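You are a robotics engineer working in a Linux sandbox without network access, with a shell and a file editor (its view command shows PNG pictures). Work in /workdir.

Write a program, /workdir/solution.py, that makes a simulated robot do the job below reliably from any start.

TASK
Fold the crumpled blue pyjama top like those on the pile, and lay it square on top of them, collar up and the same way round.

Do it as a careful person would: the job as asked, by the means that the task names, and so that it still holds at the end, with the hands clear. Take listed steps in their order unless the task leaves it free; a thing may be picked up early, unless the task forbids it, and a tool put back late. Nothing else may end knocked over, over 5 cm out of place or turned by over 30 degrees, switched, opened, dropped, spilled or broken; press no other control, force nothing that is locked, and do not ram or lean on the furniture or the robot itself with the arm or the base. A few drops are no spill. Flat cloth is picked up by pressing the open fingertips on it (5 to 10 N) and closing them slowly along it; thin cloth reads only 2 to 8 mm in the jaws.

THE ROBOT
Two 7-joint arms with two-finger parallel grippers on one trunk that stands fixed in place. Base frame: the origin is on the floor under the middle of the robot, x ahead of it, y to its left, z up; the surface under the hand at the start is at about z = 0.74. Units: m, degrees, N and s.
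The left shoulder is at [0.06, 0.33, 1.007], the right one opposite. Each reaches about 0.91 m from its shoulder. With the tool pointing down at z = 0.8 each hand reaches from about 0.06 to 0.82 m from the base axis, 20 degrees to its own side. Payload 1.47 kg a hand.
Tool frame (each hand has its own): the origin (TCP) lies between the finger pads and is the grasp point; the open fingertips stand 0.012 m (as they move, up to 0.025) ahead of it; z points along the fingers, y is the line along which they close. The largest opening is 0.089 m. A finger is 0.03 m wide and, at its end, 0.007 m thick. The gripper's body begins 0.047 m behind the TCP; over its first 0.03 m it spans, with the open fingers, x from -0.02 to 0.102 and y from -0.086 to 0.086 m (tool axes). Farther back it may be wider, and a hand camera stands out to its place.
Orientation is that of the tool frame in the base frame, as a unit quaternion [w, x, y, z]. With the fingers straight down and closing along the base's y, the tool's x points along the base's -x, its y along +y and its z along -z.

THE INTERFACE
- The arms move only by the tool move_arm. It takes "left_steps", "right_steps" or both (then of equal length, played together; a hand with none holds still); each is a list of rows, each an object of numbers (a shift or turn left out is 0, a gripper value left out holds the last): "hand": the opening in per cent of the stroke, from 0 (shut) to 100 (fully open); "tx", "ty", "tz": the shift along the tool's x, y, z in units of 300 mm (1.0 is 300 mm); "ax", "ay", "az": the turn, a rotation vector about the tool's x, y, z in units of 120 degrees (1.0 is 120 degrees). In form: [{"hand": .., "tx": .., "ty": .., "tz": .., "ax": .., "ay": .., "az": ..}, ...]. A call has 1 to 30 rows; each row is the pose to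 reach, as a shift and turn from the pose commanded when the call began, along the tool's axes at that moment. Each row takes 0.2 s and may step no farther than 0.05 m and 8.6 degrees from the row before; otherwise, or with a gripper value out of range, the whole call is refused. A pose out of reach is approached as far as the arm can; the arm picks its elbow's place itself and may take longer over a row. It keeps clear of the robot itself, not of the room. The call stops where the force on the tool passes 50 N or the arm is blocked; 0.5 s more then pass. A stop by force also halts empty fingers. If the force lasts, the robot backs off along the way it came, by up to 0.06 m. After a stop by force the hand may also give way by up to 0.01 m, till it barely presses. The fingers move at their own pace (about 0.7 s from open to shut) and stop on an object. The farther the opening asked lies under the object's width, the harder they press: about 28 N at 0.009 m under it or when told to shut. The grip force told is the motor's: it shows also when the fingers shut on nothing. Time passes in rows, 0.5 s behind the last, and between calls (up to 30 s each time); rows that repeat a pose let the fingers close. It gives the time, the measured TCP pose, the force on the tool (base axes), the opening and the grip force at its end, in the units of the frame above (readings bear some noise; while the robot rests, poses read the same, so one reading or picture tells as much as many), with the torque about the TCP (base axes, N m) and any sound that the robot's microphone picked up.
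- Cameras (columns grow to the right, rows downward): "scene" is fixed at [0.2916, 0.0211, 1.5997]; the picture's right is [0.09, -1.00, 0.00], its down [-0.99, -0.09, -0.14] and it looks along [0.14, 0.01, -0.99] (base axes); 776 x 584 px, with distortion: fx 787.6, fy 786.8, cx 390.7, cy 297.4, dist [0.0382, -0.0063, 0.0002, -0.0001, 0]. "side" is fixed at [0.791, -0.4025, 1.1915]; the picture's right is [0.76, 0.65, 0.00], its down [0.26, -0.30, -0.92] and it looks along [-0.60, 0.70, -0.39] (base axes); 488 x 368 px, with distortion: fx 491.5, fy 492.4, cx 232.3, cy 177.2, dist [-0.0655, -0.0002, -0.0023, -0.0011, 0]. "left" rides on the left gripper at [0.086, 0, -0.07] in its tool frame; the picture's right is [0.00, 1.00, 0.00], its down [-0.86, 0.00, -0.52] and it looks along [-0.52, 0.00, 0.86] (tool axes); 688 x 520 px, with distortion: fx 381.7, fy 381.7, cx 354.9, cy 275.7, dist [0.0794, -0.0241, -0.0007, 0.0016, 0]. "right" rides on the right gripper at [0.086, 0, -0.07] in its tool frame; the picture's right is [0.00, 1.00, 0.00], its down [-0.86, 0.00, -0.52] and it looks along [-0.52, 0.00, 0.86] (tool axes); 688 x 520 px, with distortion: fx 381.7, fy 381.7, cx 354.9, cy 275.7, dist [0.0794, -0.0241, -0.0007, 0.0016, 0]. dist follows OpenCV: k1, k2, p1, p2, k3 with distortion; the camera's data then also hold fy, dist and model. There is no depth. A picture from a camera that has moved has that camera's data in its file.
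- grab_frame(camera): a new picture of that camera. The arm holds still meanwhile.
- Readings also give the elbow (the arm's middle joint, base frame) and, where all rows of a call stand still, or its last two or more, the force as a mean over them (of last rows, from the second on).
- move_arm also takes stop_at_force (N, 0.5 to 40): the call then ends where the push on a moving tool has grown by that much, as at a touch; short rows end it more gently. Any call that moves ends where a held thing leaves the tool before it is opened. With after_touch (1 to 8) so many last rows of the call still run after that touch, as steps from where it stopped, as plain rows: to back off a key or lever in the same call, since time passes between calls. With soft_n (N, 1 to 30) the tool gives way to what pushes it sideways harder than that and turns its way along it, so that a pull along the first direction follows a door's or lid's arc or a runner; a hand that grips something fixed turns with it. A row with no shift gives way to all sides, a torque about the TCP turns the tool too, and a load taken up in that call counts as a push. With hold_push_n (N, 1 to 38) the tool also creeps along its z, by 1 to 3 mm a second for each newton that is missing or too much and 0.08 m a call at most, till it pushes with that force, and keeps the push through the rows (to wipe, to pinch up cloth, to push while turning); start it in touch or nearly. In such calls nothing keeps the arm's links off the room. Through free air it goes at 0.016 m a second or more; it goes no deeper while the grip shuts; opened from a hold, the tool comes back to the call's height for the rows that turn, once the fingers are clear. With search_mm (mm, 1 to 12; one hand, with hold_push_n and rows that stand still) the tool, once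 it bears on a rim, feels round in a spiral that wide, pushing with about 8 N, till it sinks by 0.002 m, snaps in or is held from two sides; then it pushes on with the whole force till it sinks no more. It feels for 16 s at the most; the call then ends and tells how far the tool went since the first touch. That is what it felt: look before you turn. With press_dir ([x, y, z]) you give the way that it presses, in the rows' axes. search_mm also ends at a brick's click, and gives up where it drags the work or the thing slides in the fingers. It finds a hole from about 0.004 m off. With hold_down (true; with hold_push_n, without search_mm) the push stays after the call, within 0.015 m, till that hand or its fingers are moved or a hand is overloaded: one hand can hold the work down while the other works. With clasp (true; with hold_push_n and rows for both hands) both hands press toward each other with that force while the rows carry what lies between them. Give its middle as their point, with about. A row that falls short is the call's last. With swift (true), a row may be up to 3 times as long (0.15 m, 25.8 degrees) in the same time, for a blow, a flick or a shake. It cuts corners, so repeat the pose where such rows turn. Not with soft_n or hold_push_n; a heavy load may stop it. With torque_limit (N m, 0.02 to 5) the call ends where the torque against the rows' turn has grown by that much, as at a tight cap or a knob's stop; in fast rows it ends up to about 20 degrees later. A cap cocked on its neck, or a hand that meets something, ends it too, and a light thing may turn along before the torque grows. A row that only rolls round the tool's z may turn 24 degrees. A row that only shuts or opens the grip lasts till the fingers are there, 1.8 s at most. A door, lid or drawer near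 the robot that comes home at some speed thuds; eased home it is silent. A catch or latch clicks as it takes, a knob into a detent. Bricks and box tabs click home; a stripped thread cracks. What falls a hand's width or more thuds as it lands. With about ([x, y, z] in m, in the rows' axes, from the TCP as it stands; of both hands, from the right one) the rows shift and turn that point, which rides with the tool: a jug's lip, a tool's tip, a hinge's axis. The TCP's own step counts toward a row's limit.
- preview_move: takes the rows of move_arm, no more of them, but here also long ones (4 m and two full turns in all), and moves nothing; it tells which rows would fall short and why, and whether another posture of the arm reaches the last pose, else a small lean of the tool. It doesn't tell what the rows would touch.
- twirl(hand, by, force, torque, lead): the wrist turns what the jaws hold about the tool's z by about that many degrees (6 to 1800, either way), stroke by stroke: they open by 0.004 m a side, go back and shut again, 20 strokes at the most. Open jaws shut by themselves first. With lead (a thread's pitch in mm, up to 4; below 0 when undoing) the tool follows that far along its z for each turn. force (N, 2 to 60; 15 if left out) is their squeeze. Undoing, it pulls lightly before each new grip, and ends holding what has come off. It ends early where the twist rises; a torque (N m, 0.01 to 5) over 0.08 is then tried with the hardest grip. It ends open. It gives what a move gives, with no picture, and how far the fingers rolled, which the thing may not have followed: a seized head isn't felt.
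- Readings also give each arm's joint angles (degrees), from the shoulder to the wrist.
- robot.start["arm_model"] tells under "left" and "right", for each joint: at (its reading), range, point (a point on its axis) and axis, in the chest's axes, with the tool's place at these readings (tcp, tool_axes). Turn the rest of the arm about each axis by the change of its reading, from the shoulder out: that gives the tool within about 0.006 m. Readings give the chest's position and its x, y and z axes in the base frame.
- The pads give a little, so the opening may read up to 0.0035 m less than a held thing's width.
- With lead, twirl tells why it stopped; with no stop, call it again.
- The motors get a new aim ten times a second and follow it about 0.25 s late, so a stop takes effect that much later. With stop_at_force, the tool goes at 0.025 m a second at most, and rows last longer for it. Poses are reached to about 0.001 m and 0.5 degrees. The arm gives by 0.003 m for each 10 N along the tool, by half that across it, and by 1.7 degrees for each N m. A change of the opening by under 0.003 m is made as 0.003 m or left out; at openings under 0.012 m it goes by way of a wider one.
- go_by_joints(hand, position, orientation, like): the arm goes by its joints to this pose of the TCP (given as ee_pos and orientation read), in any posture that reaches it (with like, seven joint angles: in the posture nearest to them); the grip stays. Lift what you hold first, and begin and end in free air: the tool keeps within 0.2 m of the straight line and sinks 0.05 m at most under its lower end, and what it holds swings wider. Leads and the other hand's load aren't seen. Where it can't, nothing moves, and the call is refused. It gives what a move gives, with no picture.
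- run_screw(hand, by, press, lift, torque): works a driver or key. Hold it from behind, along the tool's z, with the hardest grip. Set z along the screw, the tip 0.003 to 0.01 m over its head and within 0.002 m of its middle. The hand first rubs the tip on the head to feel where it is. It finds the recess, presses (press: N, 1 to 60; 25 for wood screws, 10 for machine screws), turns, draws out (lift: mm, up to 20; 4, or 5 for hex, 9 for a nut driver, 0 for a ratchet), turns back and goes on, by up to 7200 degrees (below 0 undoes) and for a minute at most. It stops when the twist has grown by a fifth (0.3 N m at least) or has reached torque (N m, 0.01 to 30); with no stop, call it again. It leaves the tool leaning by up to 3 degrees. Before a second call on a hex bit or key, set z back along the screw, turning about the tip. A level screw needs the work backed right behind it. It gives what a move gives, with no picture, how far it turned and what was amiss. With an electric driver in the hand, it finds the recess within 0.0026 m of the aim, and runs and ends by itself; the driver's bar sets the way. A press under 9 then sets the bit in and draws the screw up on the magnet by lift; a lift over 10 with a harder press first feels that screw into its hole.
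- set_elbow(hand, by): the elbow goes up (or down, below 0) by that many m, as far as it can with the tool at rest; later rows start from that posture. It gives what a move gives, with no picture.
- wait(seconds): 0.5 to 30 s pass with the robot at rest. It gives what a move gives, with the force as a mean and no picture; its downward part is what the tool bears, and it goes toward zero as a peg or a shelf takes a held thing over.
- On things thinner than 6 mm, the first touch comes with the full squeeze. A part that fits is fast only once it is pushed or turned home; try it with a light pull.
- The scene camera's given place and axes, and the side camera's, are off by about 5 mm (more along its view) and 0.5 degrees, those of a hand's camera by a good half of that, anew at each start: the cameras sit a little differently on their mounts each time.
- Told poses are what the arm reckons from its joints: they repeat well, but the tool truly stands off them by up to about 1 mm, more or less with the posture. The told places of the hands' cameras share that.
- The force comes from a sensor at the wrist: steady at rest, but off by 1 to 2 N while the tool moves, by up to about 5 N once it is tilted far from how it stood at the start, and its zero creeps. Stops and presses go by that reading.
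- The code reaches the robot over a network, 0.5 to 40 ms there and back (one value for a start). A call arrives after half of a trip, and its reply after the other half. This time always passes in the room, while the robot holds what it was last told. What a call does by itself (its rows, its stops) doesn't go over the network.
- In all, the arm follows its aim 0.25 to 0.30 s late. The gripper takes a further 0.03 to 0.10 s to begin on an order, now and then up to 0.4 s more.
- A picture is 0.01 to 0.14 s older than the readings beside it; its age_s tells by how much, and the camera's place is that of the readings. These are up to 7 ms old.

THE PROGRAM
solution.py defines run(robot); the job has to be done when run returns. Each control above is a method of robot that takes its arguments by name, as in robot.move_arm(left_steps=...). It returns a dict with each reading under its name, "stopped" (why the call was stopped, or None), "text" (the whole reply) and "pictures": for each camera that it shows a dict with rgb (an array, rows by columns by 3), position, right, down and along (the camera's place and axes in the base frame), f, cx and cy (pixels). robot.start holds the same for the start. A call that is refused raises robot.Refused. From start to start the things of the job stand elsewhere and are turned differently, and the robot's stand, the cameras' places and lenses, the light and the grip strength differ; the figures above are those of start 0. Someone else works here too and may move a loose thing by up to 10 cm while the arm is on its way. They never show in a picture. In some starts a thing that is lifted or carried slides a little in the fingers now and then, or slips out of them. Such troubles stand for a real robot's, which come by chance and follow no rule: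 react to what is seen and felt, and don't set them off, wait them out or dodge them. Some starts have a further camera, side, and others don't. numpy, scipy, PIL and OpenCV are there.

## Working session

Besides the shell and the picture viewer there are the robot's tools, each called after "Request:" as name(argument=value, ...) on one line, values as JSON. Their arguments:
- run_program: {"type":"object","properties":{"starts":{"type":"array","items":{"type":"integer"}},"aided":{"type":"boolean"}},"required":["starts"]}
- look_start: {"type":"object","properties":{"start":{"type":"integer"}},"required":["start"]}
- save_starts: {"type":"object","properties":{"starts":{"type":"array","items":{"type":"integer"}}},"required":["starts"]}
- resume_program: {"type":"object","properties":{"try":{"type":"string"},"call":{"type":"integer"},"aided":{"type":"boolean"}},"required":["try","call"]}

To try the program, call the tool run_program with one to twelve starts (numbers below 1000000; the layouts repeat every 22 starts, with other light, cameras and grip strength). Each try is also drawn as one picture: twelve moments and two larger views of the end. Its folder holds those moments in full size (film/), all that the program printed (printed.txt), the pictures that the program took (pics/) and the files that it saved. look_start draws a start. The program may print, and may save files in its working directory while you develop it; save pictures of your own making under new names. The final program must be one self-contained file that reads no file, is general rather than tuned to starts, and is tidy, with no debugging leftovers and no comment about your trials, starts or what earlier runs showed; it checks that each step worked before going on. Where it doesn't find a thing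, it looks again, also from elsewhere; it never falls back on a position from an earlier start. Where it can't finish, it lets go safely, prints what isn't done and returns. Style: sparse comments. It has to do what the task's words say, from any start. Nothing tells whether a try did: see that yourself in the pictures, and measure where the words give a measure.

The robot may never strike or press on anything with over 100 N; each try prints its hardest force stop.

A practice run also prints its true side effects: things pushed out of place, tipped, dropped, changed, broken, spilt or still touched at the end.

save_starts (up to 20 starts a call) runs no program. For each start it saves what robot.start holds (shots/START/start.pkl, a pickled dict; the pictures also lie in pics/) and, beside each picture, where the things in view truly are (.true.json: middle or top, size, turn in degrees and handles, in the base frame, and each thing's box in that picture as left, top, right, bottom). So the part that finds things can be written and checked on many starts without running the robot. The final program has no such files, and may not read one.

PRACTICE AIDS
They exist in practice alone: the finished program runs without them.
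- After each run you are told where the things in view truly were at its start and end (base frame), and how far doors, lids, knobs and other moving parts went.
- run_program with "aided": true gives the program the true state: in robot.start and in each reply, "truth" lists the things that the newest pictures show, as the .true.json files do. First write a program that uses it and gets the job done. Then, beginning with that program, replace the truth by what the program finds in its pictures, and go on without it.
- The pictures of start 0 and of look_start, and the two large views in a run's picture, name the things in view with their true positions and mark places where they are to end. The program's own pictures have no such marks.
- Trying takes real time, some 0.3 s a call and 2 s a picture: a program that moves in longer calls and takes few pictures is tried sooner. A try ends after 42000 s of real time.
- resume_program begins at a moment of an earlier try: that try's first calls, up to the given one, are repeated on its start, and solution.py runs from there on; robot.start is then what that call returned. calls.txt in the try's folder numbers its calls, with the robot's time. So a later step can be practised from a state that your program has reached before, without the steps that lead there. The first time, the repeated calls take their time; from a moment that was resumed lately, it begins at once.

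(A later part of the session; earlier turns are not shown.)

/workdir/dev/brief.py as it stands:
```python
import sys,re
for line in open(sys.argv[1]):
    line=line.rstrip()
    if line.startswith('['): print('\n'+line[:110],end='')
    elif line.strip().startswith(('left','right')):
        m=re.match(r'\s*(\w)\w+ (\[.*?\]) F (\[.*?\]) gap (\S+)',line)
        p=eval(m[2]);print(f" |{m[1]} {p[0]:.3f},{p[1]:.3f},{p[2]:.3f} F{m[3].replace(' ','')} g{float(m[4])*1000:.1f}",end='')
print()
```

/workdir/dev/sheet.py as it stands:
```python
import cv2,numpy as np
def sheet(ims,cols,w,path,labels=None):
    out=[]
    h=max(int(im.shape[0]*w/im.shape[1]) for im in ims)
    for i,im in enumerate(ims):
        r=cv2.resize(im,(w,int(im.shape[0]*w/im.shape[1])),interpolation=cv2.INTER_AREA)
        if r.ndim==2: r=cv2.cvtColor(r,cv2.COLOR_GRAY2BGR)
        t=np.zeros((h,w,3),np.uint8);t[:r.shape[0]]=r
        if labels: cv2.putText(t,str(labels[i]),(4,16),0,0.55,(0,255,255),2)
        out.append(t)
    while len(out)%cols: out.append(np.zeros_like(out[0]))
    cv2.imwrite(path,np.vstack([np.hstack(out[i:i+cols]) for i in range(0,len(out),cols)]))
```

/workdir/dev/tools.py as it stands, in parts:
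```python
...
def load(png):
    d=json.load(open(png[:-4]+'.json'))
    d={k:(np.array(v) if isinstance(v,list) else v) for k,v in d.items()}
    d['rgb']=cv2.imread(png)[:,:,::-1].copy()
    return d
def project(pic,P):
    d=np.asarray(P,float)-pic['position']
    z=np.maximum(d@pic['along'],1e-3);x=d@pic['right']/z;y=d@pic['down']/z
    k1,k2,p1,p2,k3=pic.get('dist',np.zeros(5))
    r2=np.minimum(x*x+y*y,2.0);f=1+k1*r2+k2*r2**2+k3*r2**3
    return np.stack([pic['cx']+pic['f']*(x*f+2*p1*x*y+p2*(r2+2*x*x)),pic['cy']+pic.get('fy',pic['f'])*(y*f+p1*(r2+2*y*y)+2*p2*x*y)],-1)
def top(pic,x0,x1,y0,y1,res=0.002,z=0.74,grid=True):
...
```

View /workdir/view/a.png

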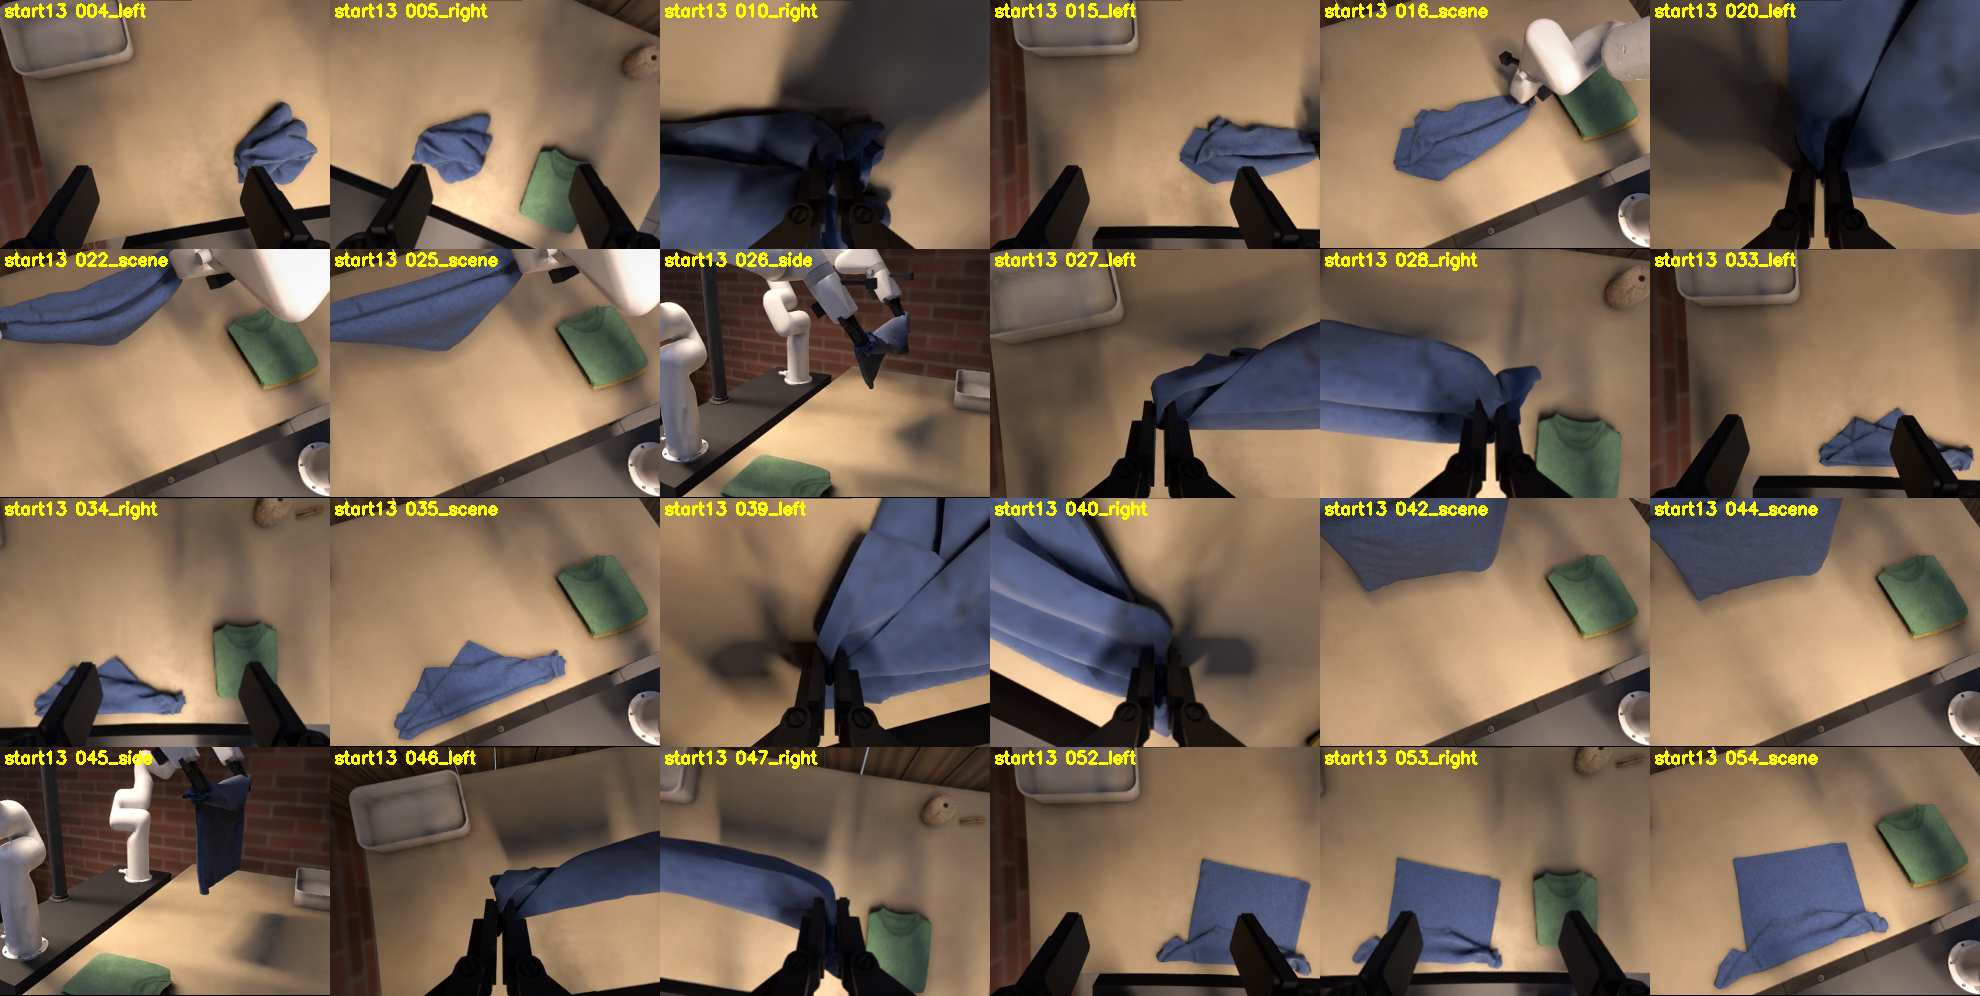

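```bash
cd /workdir; python3 - <<'E'
import sys;sys.path.insert(0,'dev')
from tools import *
ims=[];lab=[]
for k in (13,8,0,2,3,10):
    fs=sorted(glob.glob(f'runs/005_start{k}/pics/*.png'))
    # pictures taken from look poses
    for f in fs:
        p=load(f)
        if f.endswith('right.png') and p['position'][2]>1.25 and p['along'][2]<-0.97 and int(os.path.basename(f)[:3])>6:
            ims.append(top(p,0.15,0.9,-0.4,0.5,0.0015,grid=False));lab.append(f'{k} '+os.path.basename(f))
print(lab)
sheet(ims,5,400,'view/a.png',lab)
sheet([cv2.imread('runs/005_start13/pics/054_scene.png'),cv2.imread('runs/005_start13/pics/035_scene.png')],2,900,'view/b.png')
E
grep -h "stopped in" runs/005_start*/log.txt | cut -c1-420; python3 dev/brief.py runs/005_start8/log.txt | grep -v stretch; grep -A3 'look' runs/005_start13/log.txt | grep own
```

```text
['13 034_right.png', '13 047_right.png', '13 053_right.png', '8 035_right.png', '8 065_right.png', '8 071_right.png', '0 019_right.png', '0 054_right.png', '0 060_right.png', '2 019_right.png', '2 054_right.png', '2 062_right.png', '3 018_right.png', '3 053_right.png', '3 059_right.png', '10 034_right.png', '10 040_right.png', '10 070_right.png', '10 077_right.png']
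[45.5s real 1003] over stop=stopped in row 13 (left hand): the force on the tool passed its limit at 50 N (the readings are from after the stop) (hand on the other arm); the commanded pose is now the measured one
[22.8s real 717] stretch 0.245 stop=stopped in row 1 (right hand): the held thing left the tool; the commanded pose is now the measured one
[59.2s real 1827] lift2 stop=stopped in row 10 (left hand): the held thing left the tool; the commanded pose is now the measured one
[43.2s real 852] lift2 stop=stopped in row 4 (right hand): the force on the tool passed its limit at 50 N (the readings are from after the stop); the commanded pose is now the measured one
[60.8s real 1677] over stop=stopped in row 13 (left hand): the force on the tool passed its limit at 68 N (the readings are from after the stop) (hand on the other arm); the commanded pose is now the measured one

[3.6s real 8] home left stop=None |l 0.581,0.255,1.201 F[-0.2,0.3,-0.1] g88.9 |r 0.371,-0.127,1.079 F[0.3,0.1,0.1] g88.9
[7.0s real 17] home right stop=None |l 0.581,0.255,1.200 F[-0.2,0.1,-0.2] g88.9 |r 0.581,-0.145,1.200 F[-0.2,0.3,0.3] g88.9
[8.9s real 24]  stop=None |l 0.400,0.400,1.098 F[0.1,0.3,0.0] g88.9 |r 0.581,-0.145,1.200 F[-0.2,0.6,0.2] g88.9
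[11.7s real 52] over stop=None |l 0.400,0.400,1.099 F[0.2,-0.4,0.2] g88.9 |r 0.623,-0.121,0.776 F[0.4,0.4,1.6] g40.3
[19.6s real 395] pinch stop=None |l 0.400,0.400,1.099 F[0.1,-0.2,0.6] g88.9 |r 0.623,-0.120,0.771 F[-0.3,0.3,5.8] g6.8
[24.9s real 549] lift stop=None |l 0.400,0.400,1.099 F[0.4,0.0,0.0] g88.9 |r 0.553,0.323,1.279 F[-0.3,0.2,-0.4] g6.1
[29.5s real 717] lay stop=None |l 0.400,0.400,1.099 F[0.6,0.0,0.1] g88.9 |r 0.548,-0.195,0.785 F[0.3,0.1,0.5] g6.1
[32.1s real 791] look stop=None |l 0.581,0.256,1.201 F[-0.2,0.0,0.2] g88.9 |r 0.548,-0.195,0.785 F[0.3,0.0,0.1] g6.1
[34.9s real 887] over stop=None |l 0.511,0.164,0.775 F[0.5,-0.4,0.1] g40.0 |r 0.548,-0.195,0.785 F[0.4,0.1,-0.4] g6.1
[42.7s real 1292] pinch stop=None |l 0.512,0.163,0.766 F[-0.3,-0.5,5.9] g5.8 |r 0.548,-0.195,0.785 F[0.3,0.4,-0.2] g6.1
[45.7s real 1421] lift2 stop=None |l 0.600,0.234,1.086 F[0.0,-0.3,0.1] g4.7 |r 0.602,-0.125,1.088 F[-0.1,0.8,-0.2] g4.7
[52.7s real 1623] lay2 stop=None |l 0.360,0.253,0.786 F[0.3,-2.3,-0.2] g5.0 |r 0.361,-0.144,0.785 F[0.2,2.6,-0.5] g4.7
[55.3s real 1655] release stop=None |l 0.360,0.252,0.876 F[0.2,-0.1,0.0] g44.3 |r 0.362,-0.141,0.874 F[-0.2,0.2,0.1] g44.6
[57.7s real 1662] look stop=None |l 0.582,0.255,1.200 F[0.8,0.4,0.1] g88.9 |r 0.581,-0.147,1.199 F[-0.4,0.2,-0.3] g88.9
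[60.8s real 1677] over stop=stopped in row 13 (left hand): the force on the tool passed its limit at 68 N (the |l 0.384,0.269,0.882 F[-2.3,0.7,-1.8] g39.2 |r 0.391,0.170,0.882 F[0.8,-1.0,-1.2] g40.0
[64.0s real 1689] pinch stop=None |l 0.392,0.267,0.870 F[0.4,-0.4,0.3] g0.0 |r 0.395,0.171,0.867 F[0.1,0.1,-0.2] g0.0
[67.6s real 1705] lift2 stop=None |l 0.601,0.164,1.209 F[0.3,0.1,0.4] g0.0 |r 0.600,-0.056,1.211 F[0.2,0.1,0.0] g0.0
[86.4s real 1783] lay2 stop=None |l 0.362,0.358,0.785 F[-0.1,0.4,-0.1] g0.0 |r 0.360,-0.247,0.785 F[0.1,0.2,0.3] g0.0
[88.2s real 1789] release stop=None |l 0.363,0.358,0.876 F[0.1,0.2,0.6] g44.3 |r 0.361,-0.246,0.875 F[0.0,0.3,-0.2] g44.6
[90.8s real 1796] look stop=None |l 0.583,0.255,1.198 F[-0.2,0.2,0.1] g88.9 |r 0.582,-0.144,1.200 F[-0.2,0.4,0.2] g88.9
      own [[0.474, -0.024, 0.741], [0.405, 0.195, 0.742], [0.413, 0.189, 0.75], [0.467, -0.204, 0.741]] neck [0.505, 0.0, 0.744] open 0.38 top 0.783
      own [[0.407, 0.021, 0.742], [0.245, 0.259, 0.742], [0.271, 0.259, 0.749], [0.277, -0.171, 0.741]] neck [0.345, 0.03, 0.751] open 0.35 top 0.784
      own [[0.482, -0.179, 0.742], [0.554, 0.13, 0.744], [0.248, 0.264, 0.749], [0.241, -0.159, 0.741]] neck [0.337, 0.032, 0.746] open 0.67 top 0.78
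```

View /workdir/view/a.png

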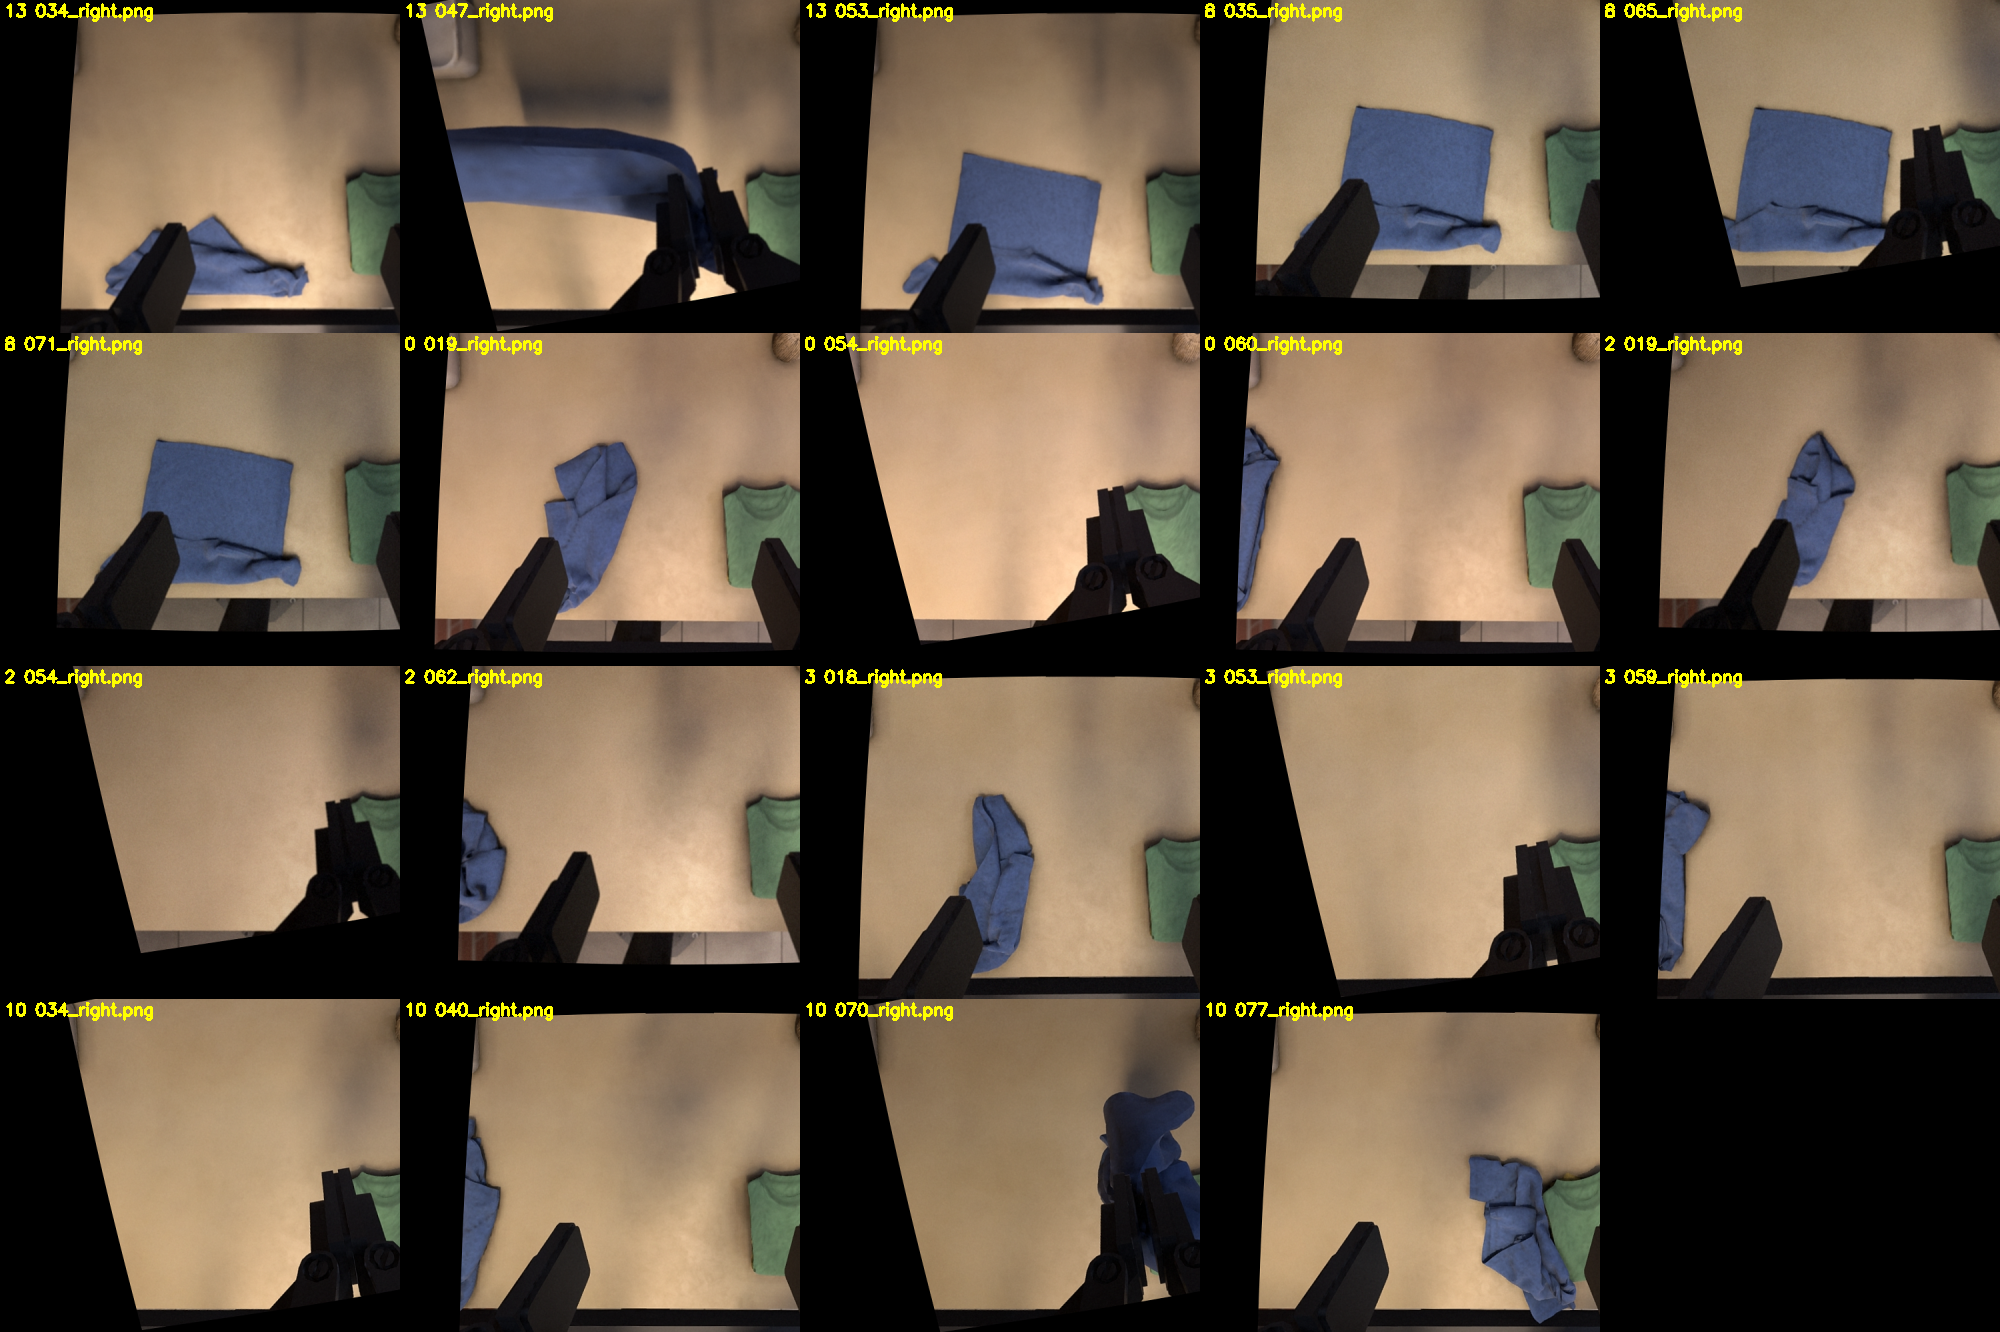

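View /workdir/view/b.png

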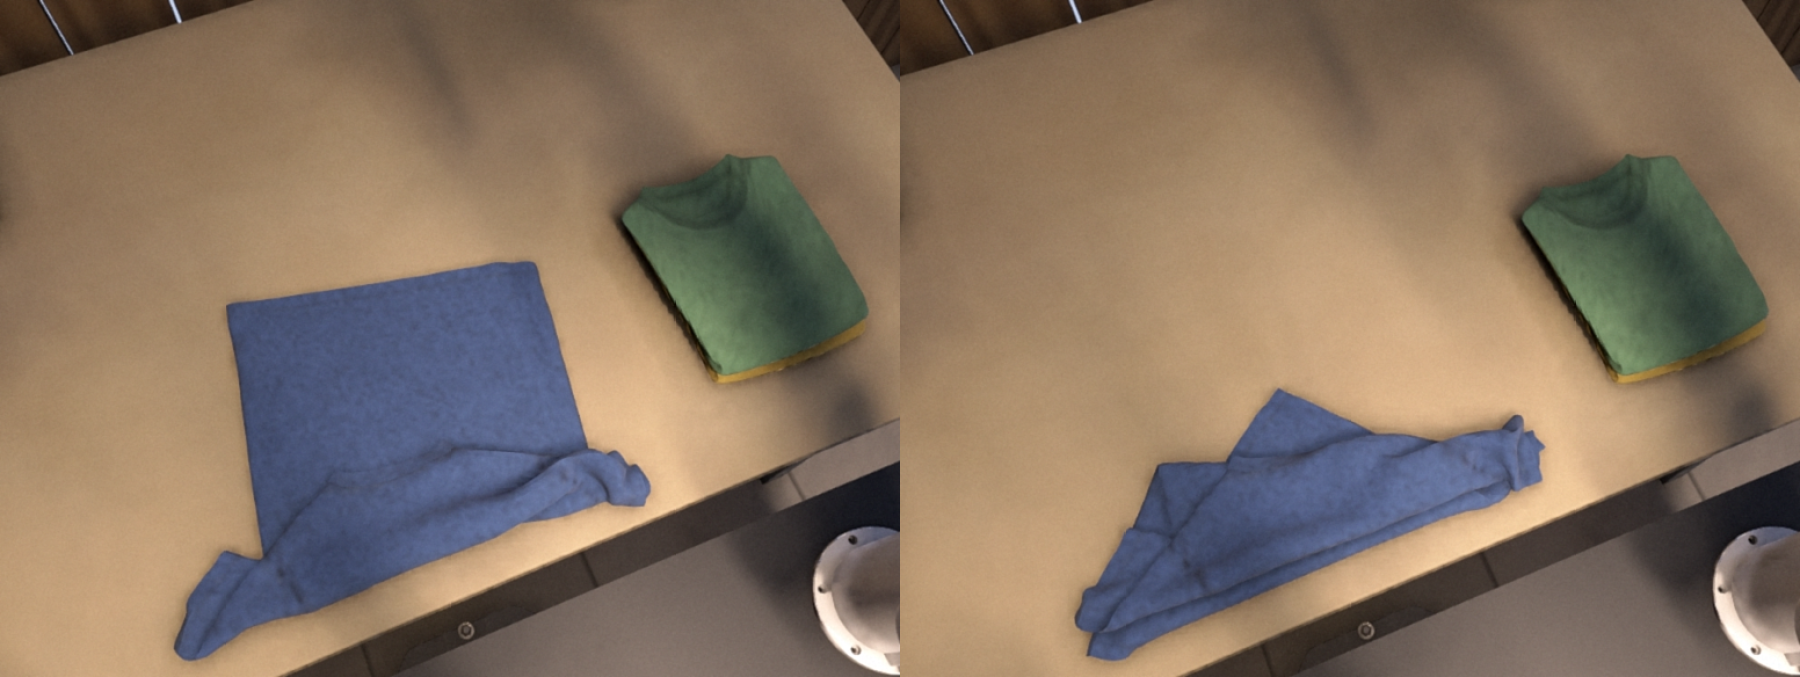

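```bash
cd /workdir; python3 - <<'E'
import sys;sys.path.insert(0,'dev')
from tools import *
from scipy.spatial.transform import Rotation as Rot
ims=[]
for k,cam in ((0,'side'),(14,'scene'),(7,'side'),(12,'side'),(16,'side'),(1,'side')):
    s=pickle.load(open(f'shots/{k}/start.pkl','rb'));p=s['pictures'][cam]
    im=cv2.resize(p['rgb'][:,:,::-1],None,fx=2,fy=2,interpolation=cv2.INTER_CUBIC)
    for h in ('left','right'):
        w,x,y,z=s[h+'_orientation'];R=Rot.from_quat([x,y,z,w]).as_matrix();t=np.array(s[h+'_ee_pos'])
        for q,c in (([0,0,0],(0,0,255)),([0,0,-0.05],(0,0,255)),([0,0,-0.1],(0,0,255)),([0,0,-0.15],(0,0,255)),([0,0,-0.25],(0,0,255)),([0.086,0,-0.07],(0,255,0)),([-0.06,0,-0.1],(255,255,0)),([0,0.086,-0.06],(255,0,255)),([0,-0.086,-0.06],(255,0,255))):
            u=project(p,t+R@q)*2+0.5;cv2.circle(im,tuple(int(v) for v in u),4,c,-1)
    ims.append(im)
sheet(ims,3,640,'view/a.png')
E
grep -E "^\[|q \[" runs/005_start13/log.txt | sed -E 's/.*(left|right) \[.* q/   \1/' | paste - - - | cut -c1-190 | sed -n '2,24p'; python3 dev/brief.py runs/005_start3/log.txt | sed -n 10,16p;  python3 dev/brief.py runs/005_start10/log.txt | sed -n 4,8p
```

```text
[7.0s real 18] home right stop=None	   left [11.0, -28.6, -0.6, 116.1, -0.4, 64.4, 0.3]	   right [22.9, -22.4, 0.7, 111.2, 0.2, 63.4, -0.1]
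[8.9s real 26]  stop=None	   left [0.8, -42.5, -10.7, 136.7, -4.7, 65.6, -6.9]	   right [22.9, -22.5, 0.7, 111.3, 0.2, 63.3, -0.2]
[11.6s real 54] over stop=None	   left [0.8, -42.4, -10.7, 136.6, -4.7, 65.6, -6.9]	   right [26.2, 21.4, 5.8, 124.2, -3.3, 34.5, 2.2]
[20.0s real 402] pinch stop=None	   left [0.8, -42.4, -10.7, 136.6, -4.7, 65.6, -6.9]	   right [26.2, 22.2, 5.7, 124.2, -3.5, 33.4, 2.4]
[25.0s real 545] lift stop=None	   left [0.8, -42.4, -10.6, 136.6, -4.7, 65.6, -6.9]	   right [46.1, 28.1, 20.5, 58.5, -15.4, 38.3, 7.1]
[29.6s real 708] lay stop=None	   left [0.8, -42.4, -10.7, 136.6, -4.7, 65.6, -6.9]	   right [15.9, 8.9, 3.2, 140.7, -1.0, 30.6, 0.8]
[31.1s real 750] look stop=None	   left [4.5, -28.3, 6.0, 115.6, -2.1, 65.2, 10.6]	   right [15.9, 8.9, 3.2, 140.7, -0.9, 30.5, 0.8]
[33.9s real 839] over stop=None	   left [13.0, 5.5, 10.0, 148.0, -2.6, 26.3, 2.1]	   right [15.9, 8.9, 3.2, 140.7, -0.9, 30.5, 0.8]
[41.9s real 1242] pinch stop=None	   left [12.9, 7.0, 9.9, 147.7, -2.7, 25.1, 2.1]	   right [15.9, 8.9, 3.2, 140.7, -0.9, 30.5, 0.8]
[44.9s real 1409] lift2 stop=None	   left [6.9, -30.8, 4.0, 140.1, 2.5, 35.7, -0.9]	   right [16.0, -23.6, 9.8, 133.6, -9.5, 36.0, 22.3]
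[46.5s real 1453] stretch 0.401 stop=None	   left [6.8, -30.9, 2.3, 139.6, 3.0, 36.5, -2.4]	   right [16.3, -24.0, 8.1, 133.7, -8.4, 36.4, 20.1]
[47.2s real 1474] stretch 0.426 stop=None	   left [6.6, -31.2, 0.9, 139.8, 2.9, 36.6, -4.2]	   right [16.4, -25.2, 6.5, 134.9, -7.7, 36.2, 18.0]
[51.7s real 1606] lay2 stop=None	   left [15.0, -31.9, 5.9, 180.4, 6.3, 31.1, 4.6]	   right [29.2, -16.3, 14.6, 169.4, 8.5, 26.6, 25.6]
[53.9s real 1644] release stop=None	   left [14.2, -52.4, 4.9, 172.7, 4.8, 59.3, 4.8]	   right [30.0, -35.2, 12.2, 163.8, 8.7, 50.9, 24.4]
[57.1s real 1652] look stop=None	   left [4.5, -28.0, 6.4, 115.3, -2.6, 65.3, 11.3]	   right [15.7, -20.1, 11.2, 108.3, -9.6, 67.0, 29.0]
[61.4s real 1676] over stop=None	   left [60.6, -44.1, -67.0, 179.2, -76.5, 37.0, 45.1]	   right [37.5, -14.4, 2.4, 175.7, 3.9, 8.6, -2.2]
[69.3s real 1957] pinch stop=None	   left [62.2, -41.4, -68.9, 178.4, -78.0, 34.4, 46.3]	   right [38.2, -12.4, 1.9, 175.4, 4.3, 6.5, -2.8]
[72.5s real 2061] lift2 stop=None	   left [74.1, -44.2, -38.3, 116.2, -43.8, 69.7, 31.4]	   right [18.3, -22.7, 7.0, 113.6, -8.0, 55.5, 18.2]
[73.3s real 2086] stretch 0.420 stop=None	   left [73.2, -45.2, -38.5, 116.4, -43.9, 69.9, 30.2]	   right [18.3, -24.1, 5.3, 114.7, -6.9, 55.0, 15.9]
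[78.1s real 2252] lay2 stop=None	   left [58.7, -44.1, -57.5, 176.3, -54.2, 46.1, 44.4]	   right [30.9, -16.5, 13.7, 169.1, 8.7, 27.1, 26.2]
[79.9s real 2279] release stop=None	   left [58.2, -64.0, -40.5, 169.8, -37.9, 71.6, 41.5]	   right [31.4, -35.1, 11.3, 163.4, 8.5, 51.2, 25.3]
[82.4s real 2291] look stop=None	   left [69.7, -37.4, -35.0, 112.8, -37.8, 76.8, 38.0]	   right [16.5, -20.0, 10.7, 108.1, -9.9, 67.3, 29.2]
[27.4s real 471] look stop=None |l 0.481,0.253,1.200 F[0.0,-0.6,0.3] g88.8 |r 0.480,-0.145,1.200 F[-0.2,-0.5,-0.3] g88.8
[31.2s real 510] over stop=None |l 0.585,0.081,0.775 F[-0.4,-0.8,1.0] g39.9 |r 0.480,-0.145,1.200 F[-0.3,-0.2,-0.1] g88.8
[34.8s real 610] pinch stop=None |l 0.587,0.081,0.773 F[-1.0,-0.3,6.1] g4.0 |r 0.480,-0.145,1.201 F[-0.2,0.1,-0.1] g88.8
[36.1s real 673] aside stop=None |l 0.585,0.207,0.797 F[-0.2,0.1,-0.2] g4.0 |r 0.480,-0.145,1.200 F[-0.2,-0.2,0.0] g88.8
[38.9s real 743] over stop=None |l 0.586,0.214,0.794 F[3.7,8.2,-5.7] g4.0 |r 0.593,0.140,0.888 F[-3.7,-8.9,4.7] g40.3
[41.9s real 814] pinch stop=None |l 0.587,0.211,0.796 F[4.6,5.3,-3.4] g4.0 |r 0.589,0.142,0.889 F[-4.8,-5.2,3.5] g0.0
[43.2s real 852] lift2 stop=stopped in row 4 (right hand): the force on the tool passed its limit at 50 N (the |l 0.578,0.219,0.852 F[-0.5,-1.4,-2.9] g4.0 |r 0.597,0.147,0.928 F[0.7,0.4,2.6] g0.0
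[10.3s real 56] over stop=None |l 0.431,0.024,0.775 F[0.4,-0.1,1.2] g40.5 |r 0.459,-0.139,0.776 F[1.0,0.8,2.5] g39.9
[18.7s real 525] pinch stop=None |l 0.432,0.021,0.771 F[-0.8,-1.1,6.1] g6.8 |r 0.461,-0.138,0.772 F[-0.5,0.7,6.0] g4.4
[21.6s real 676] lift2 stop=None |l 0.499,0.159,1.208 F[-0.3,-11.8,-1.3] g6.0 |r 0.501,-0.047,1.208 F[1.6,12.2,0.3] g4.8
[22.8s real 717] stretch 0.245 stop=stopped in row 1 (right hand): the held thing left the tool; the commanded |l 0.502,0.185,1.210 F[0.1,0.0,-0.3] g4.4 |r 0.503,-0.076,1.208 F[0.7,0.1,0.1] g0.0
[23.6s real 736] stretch 0.270 stop=None |l 0.501,0.190,1.210 F[0.4,0.2,-0.8] g4.4 |r 0.501,-0.080,1.210 F[0.4,-0.1,0.0] g0.0
```

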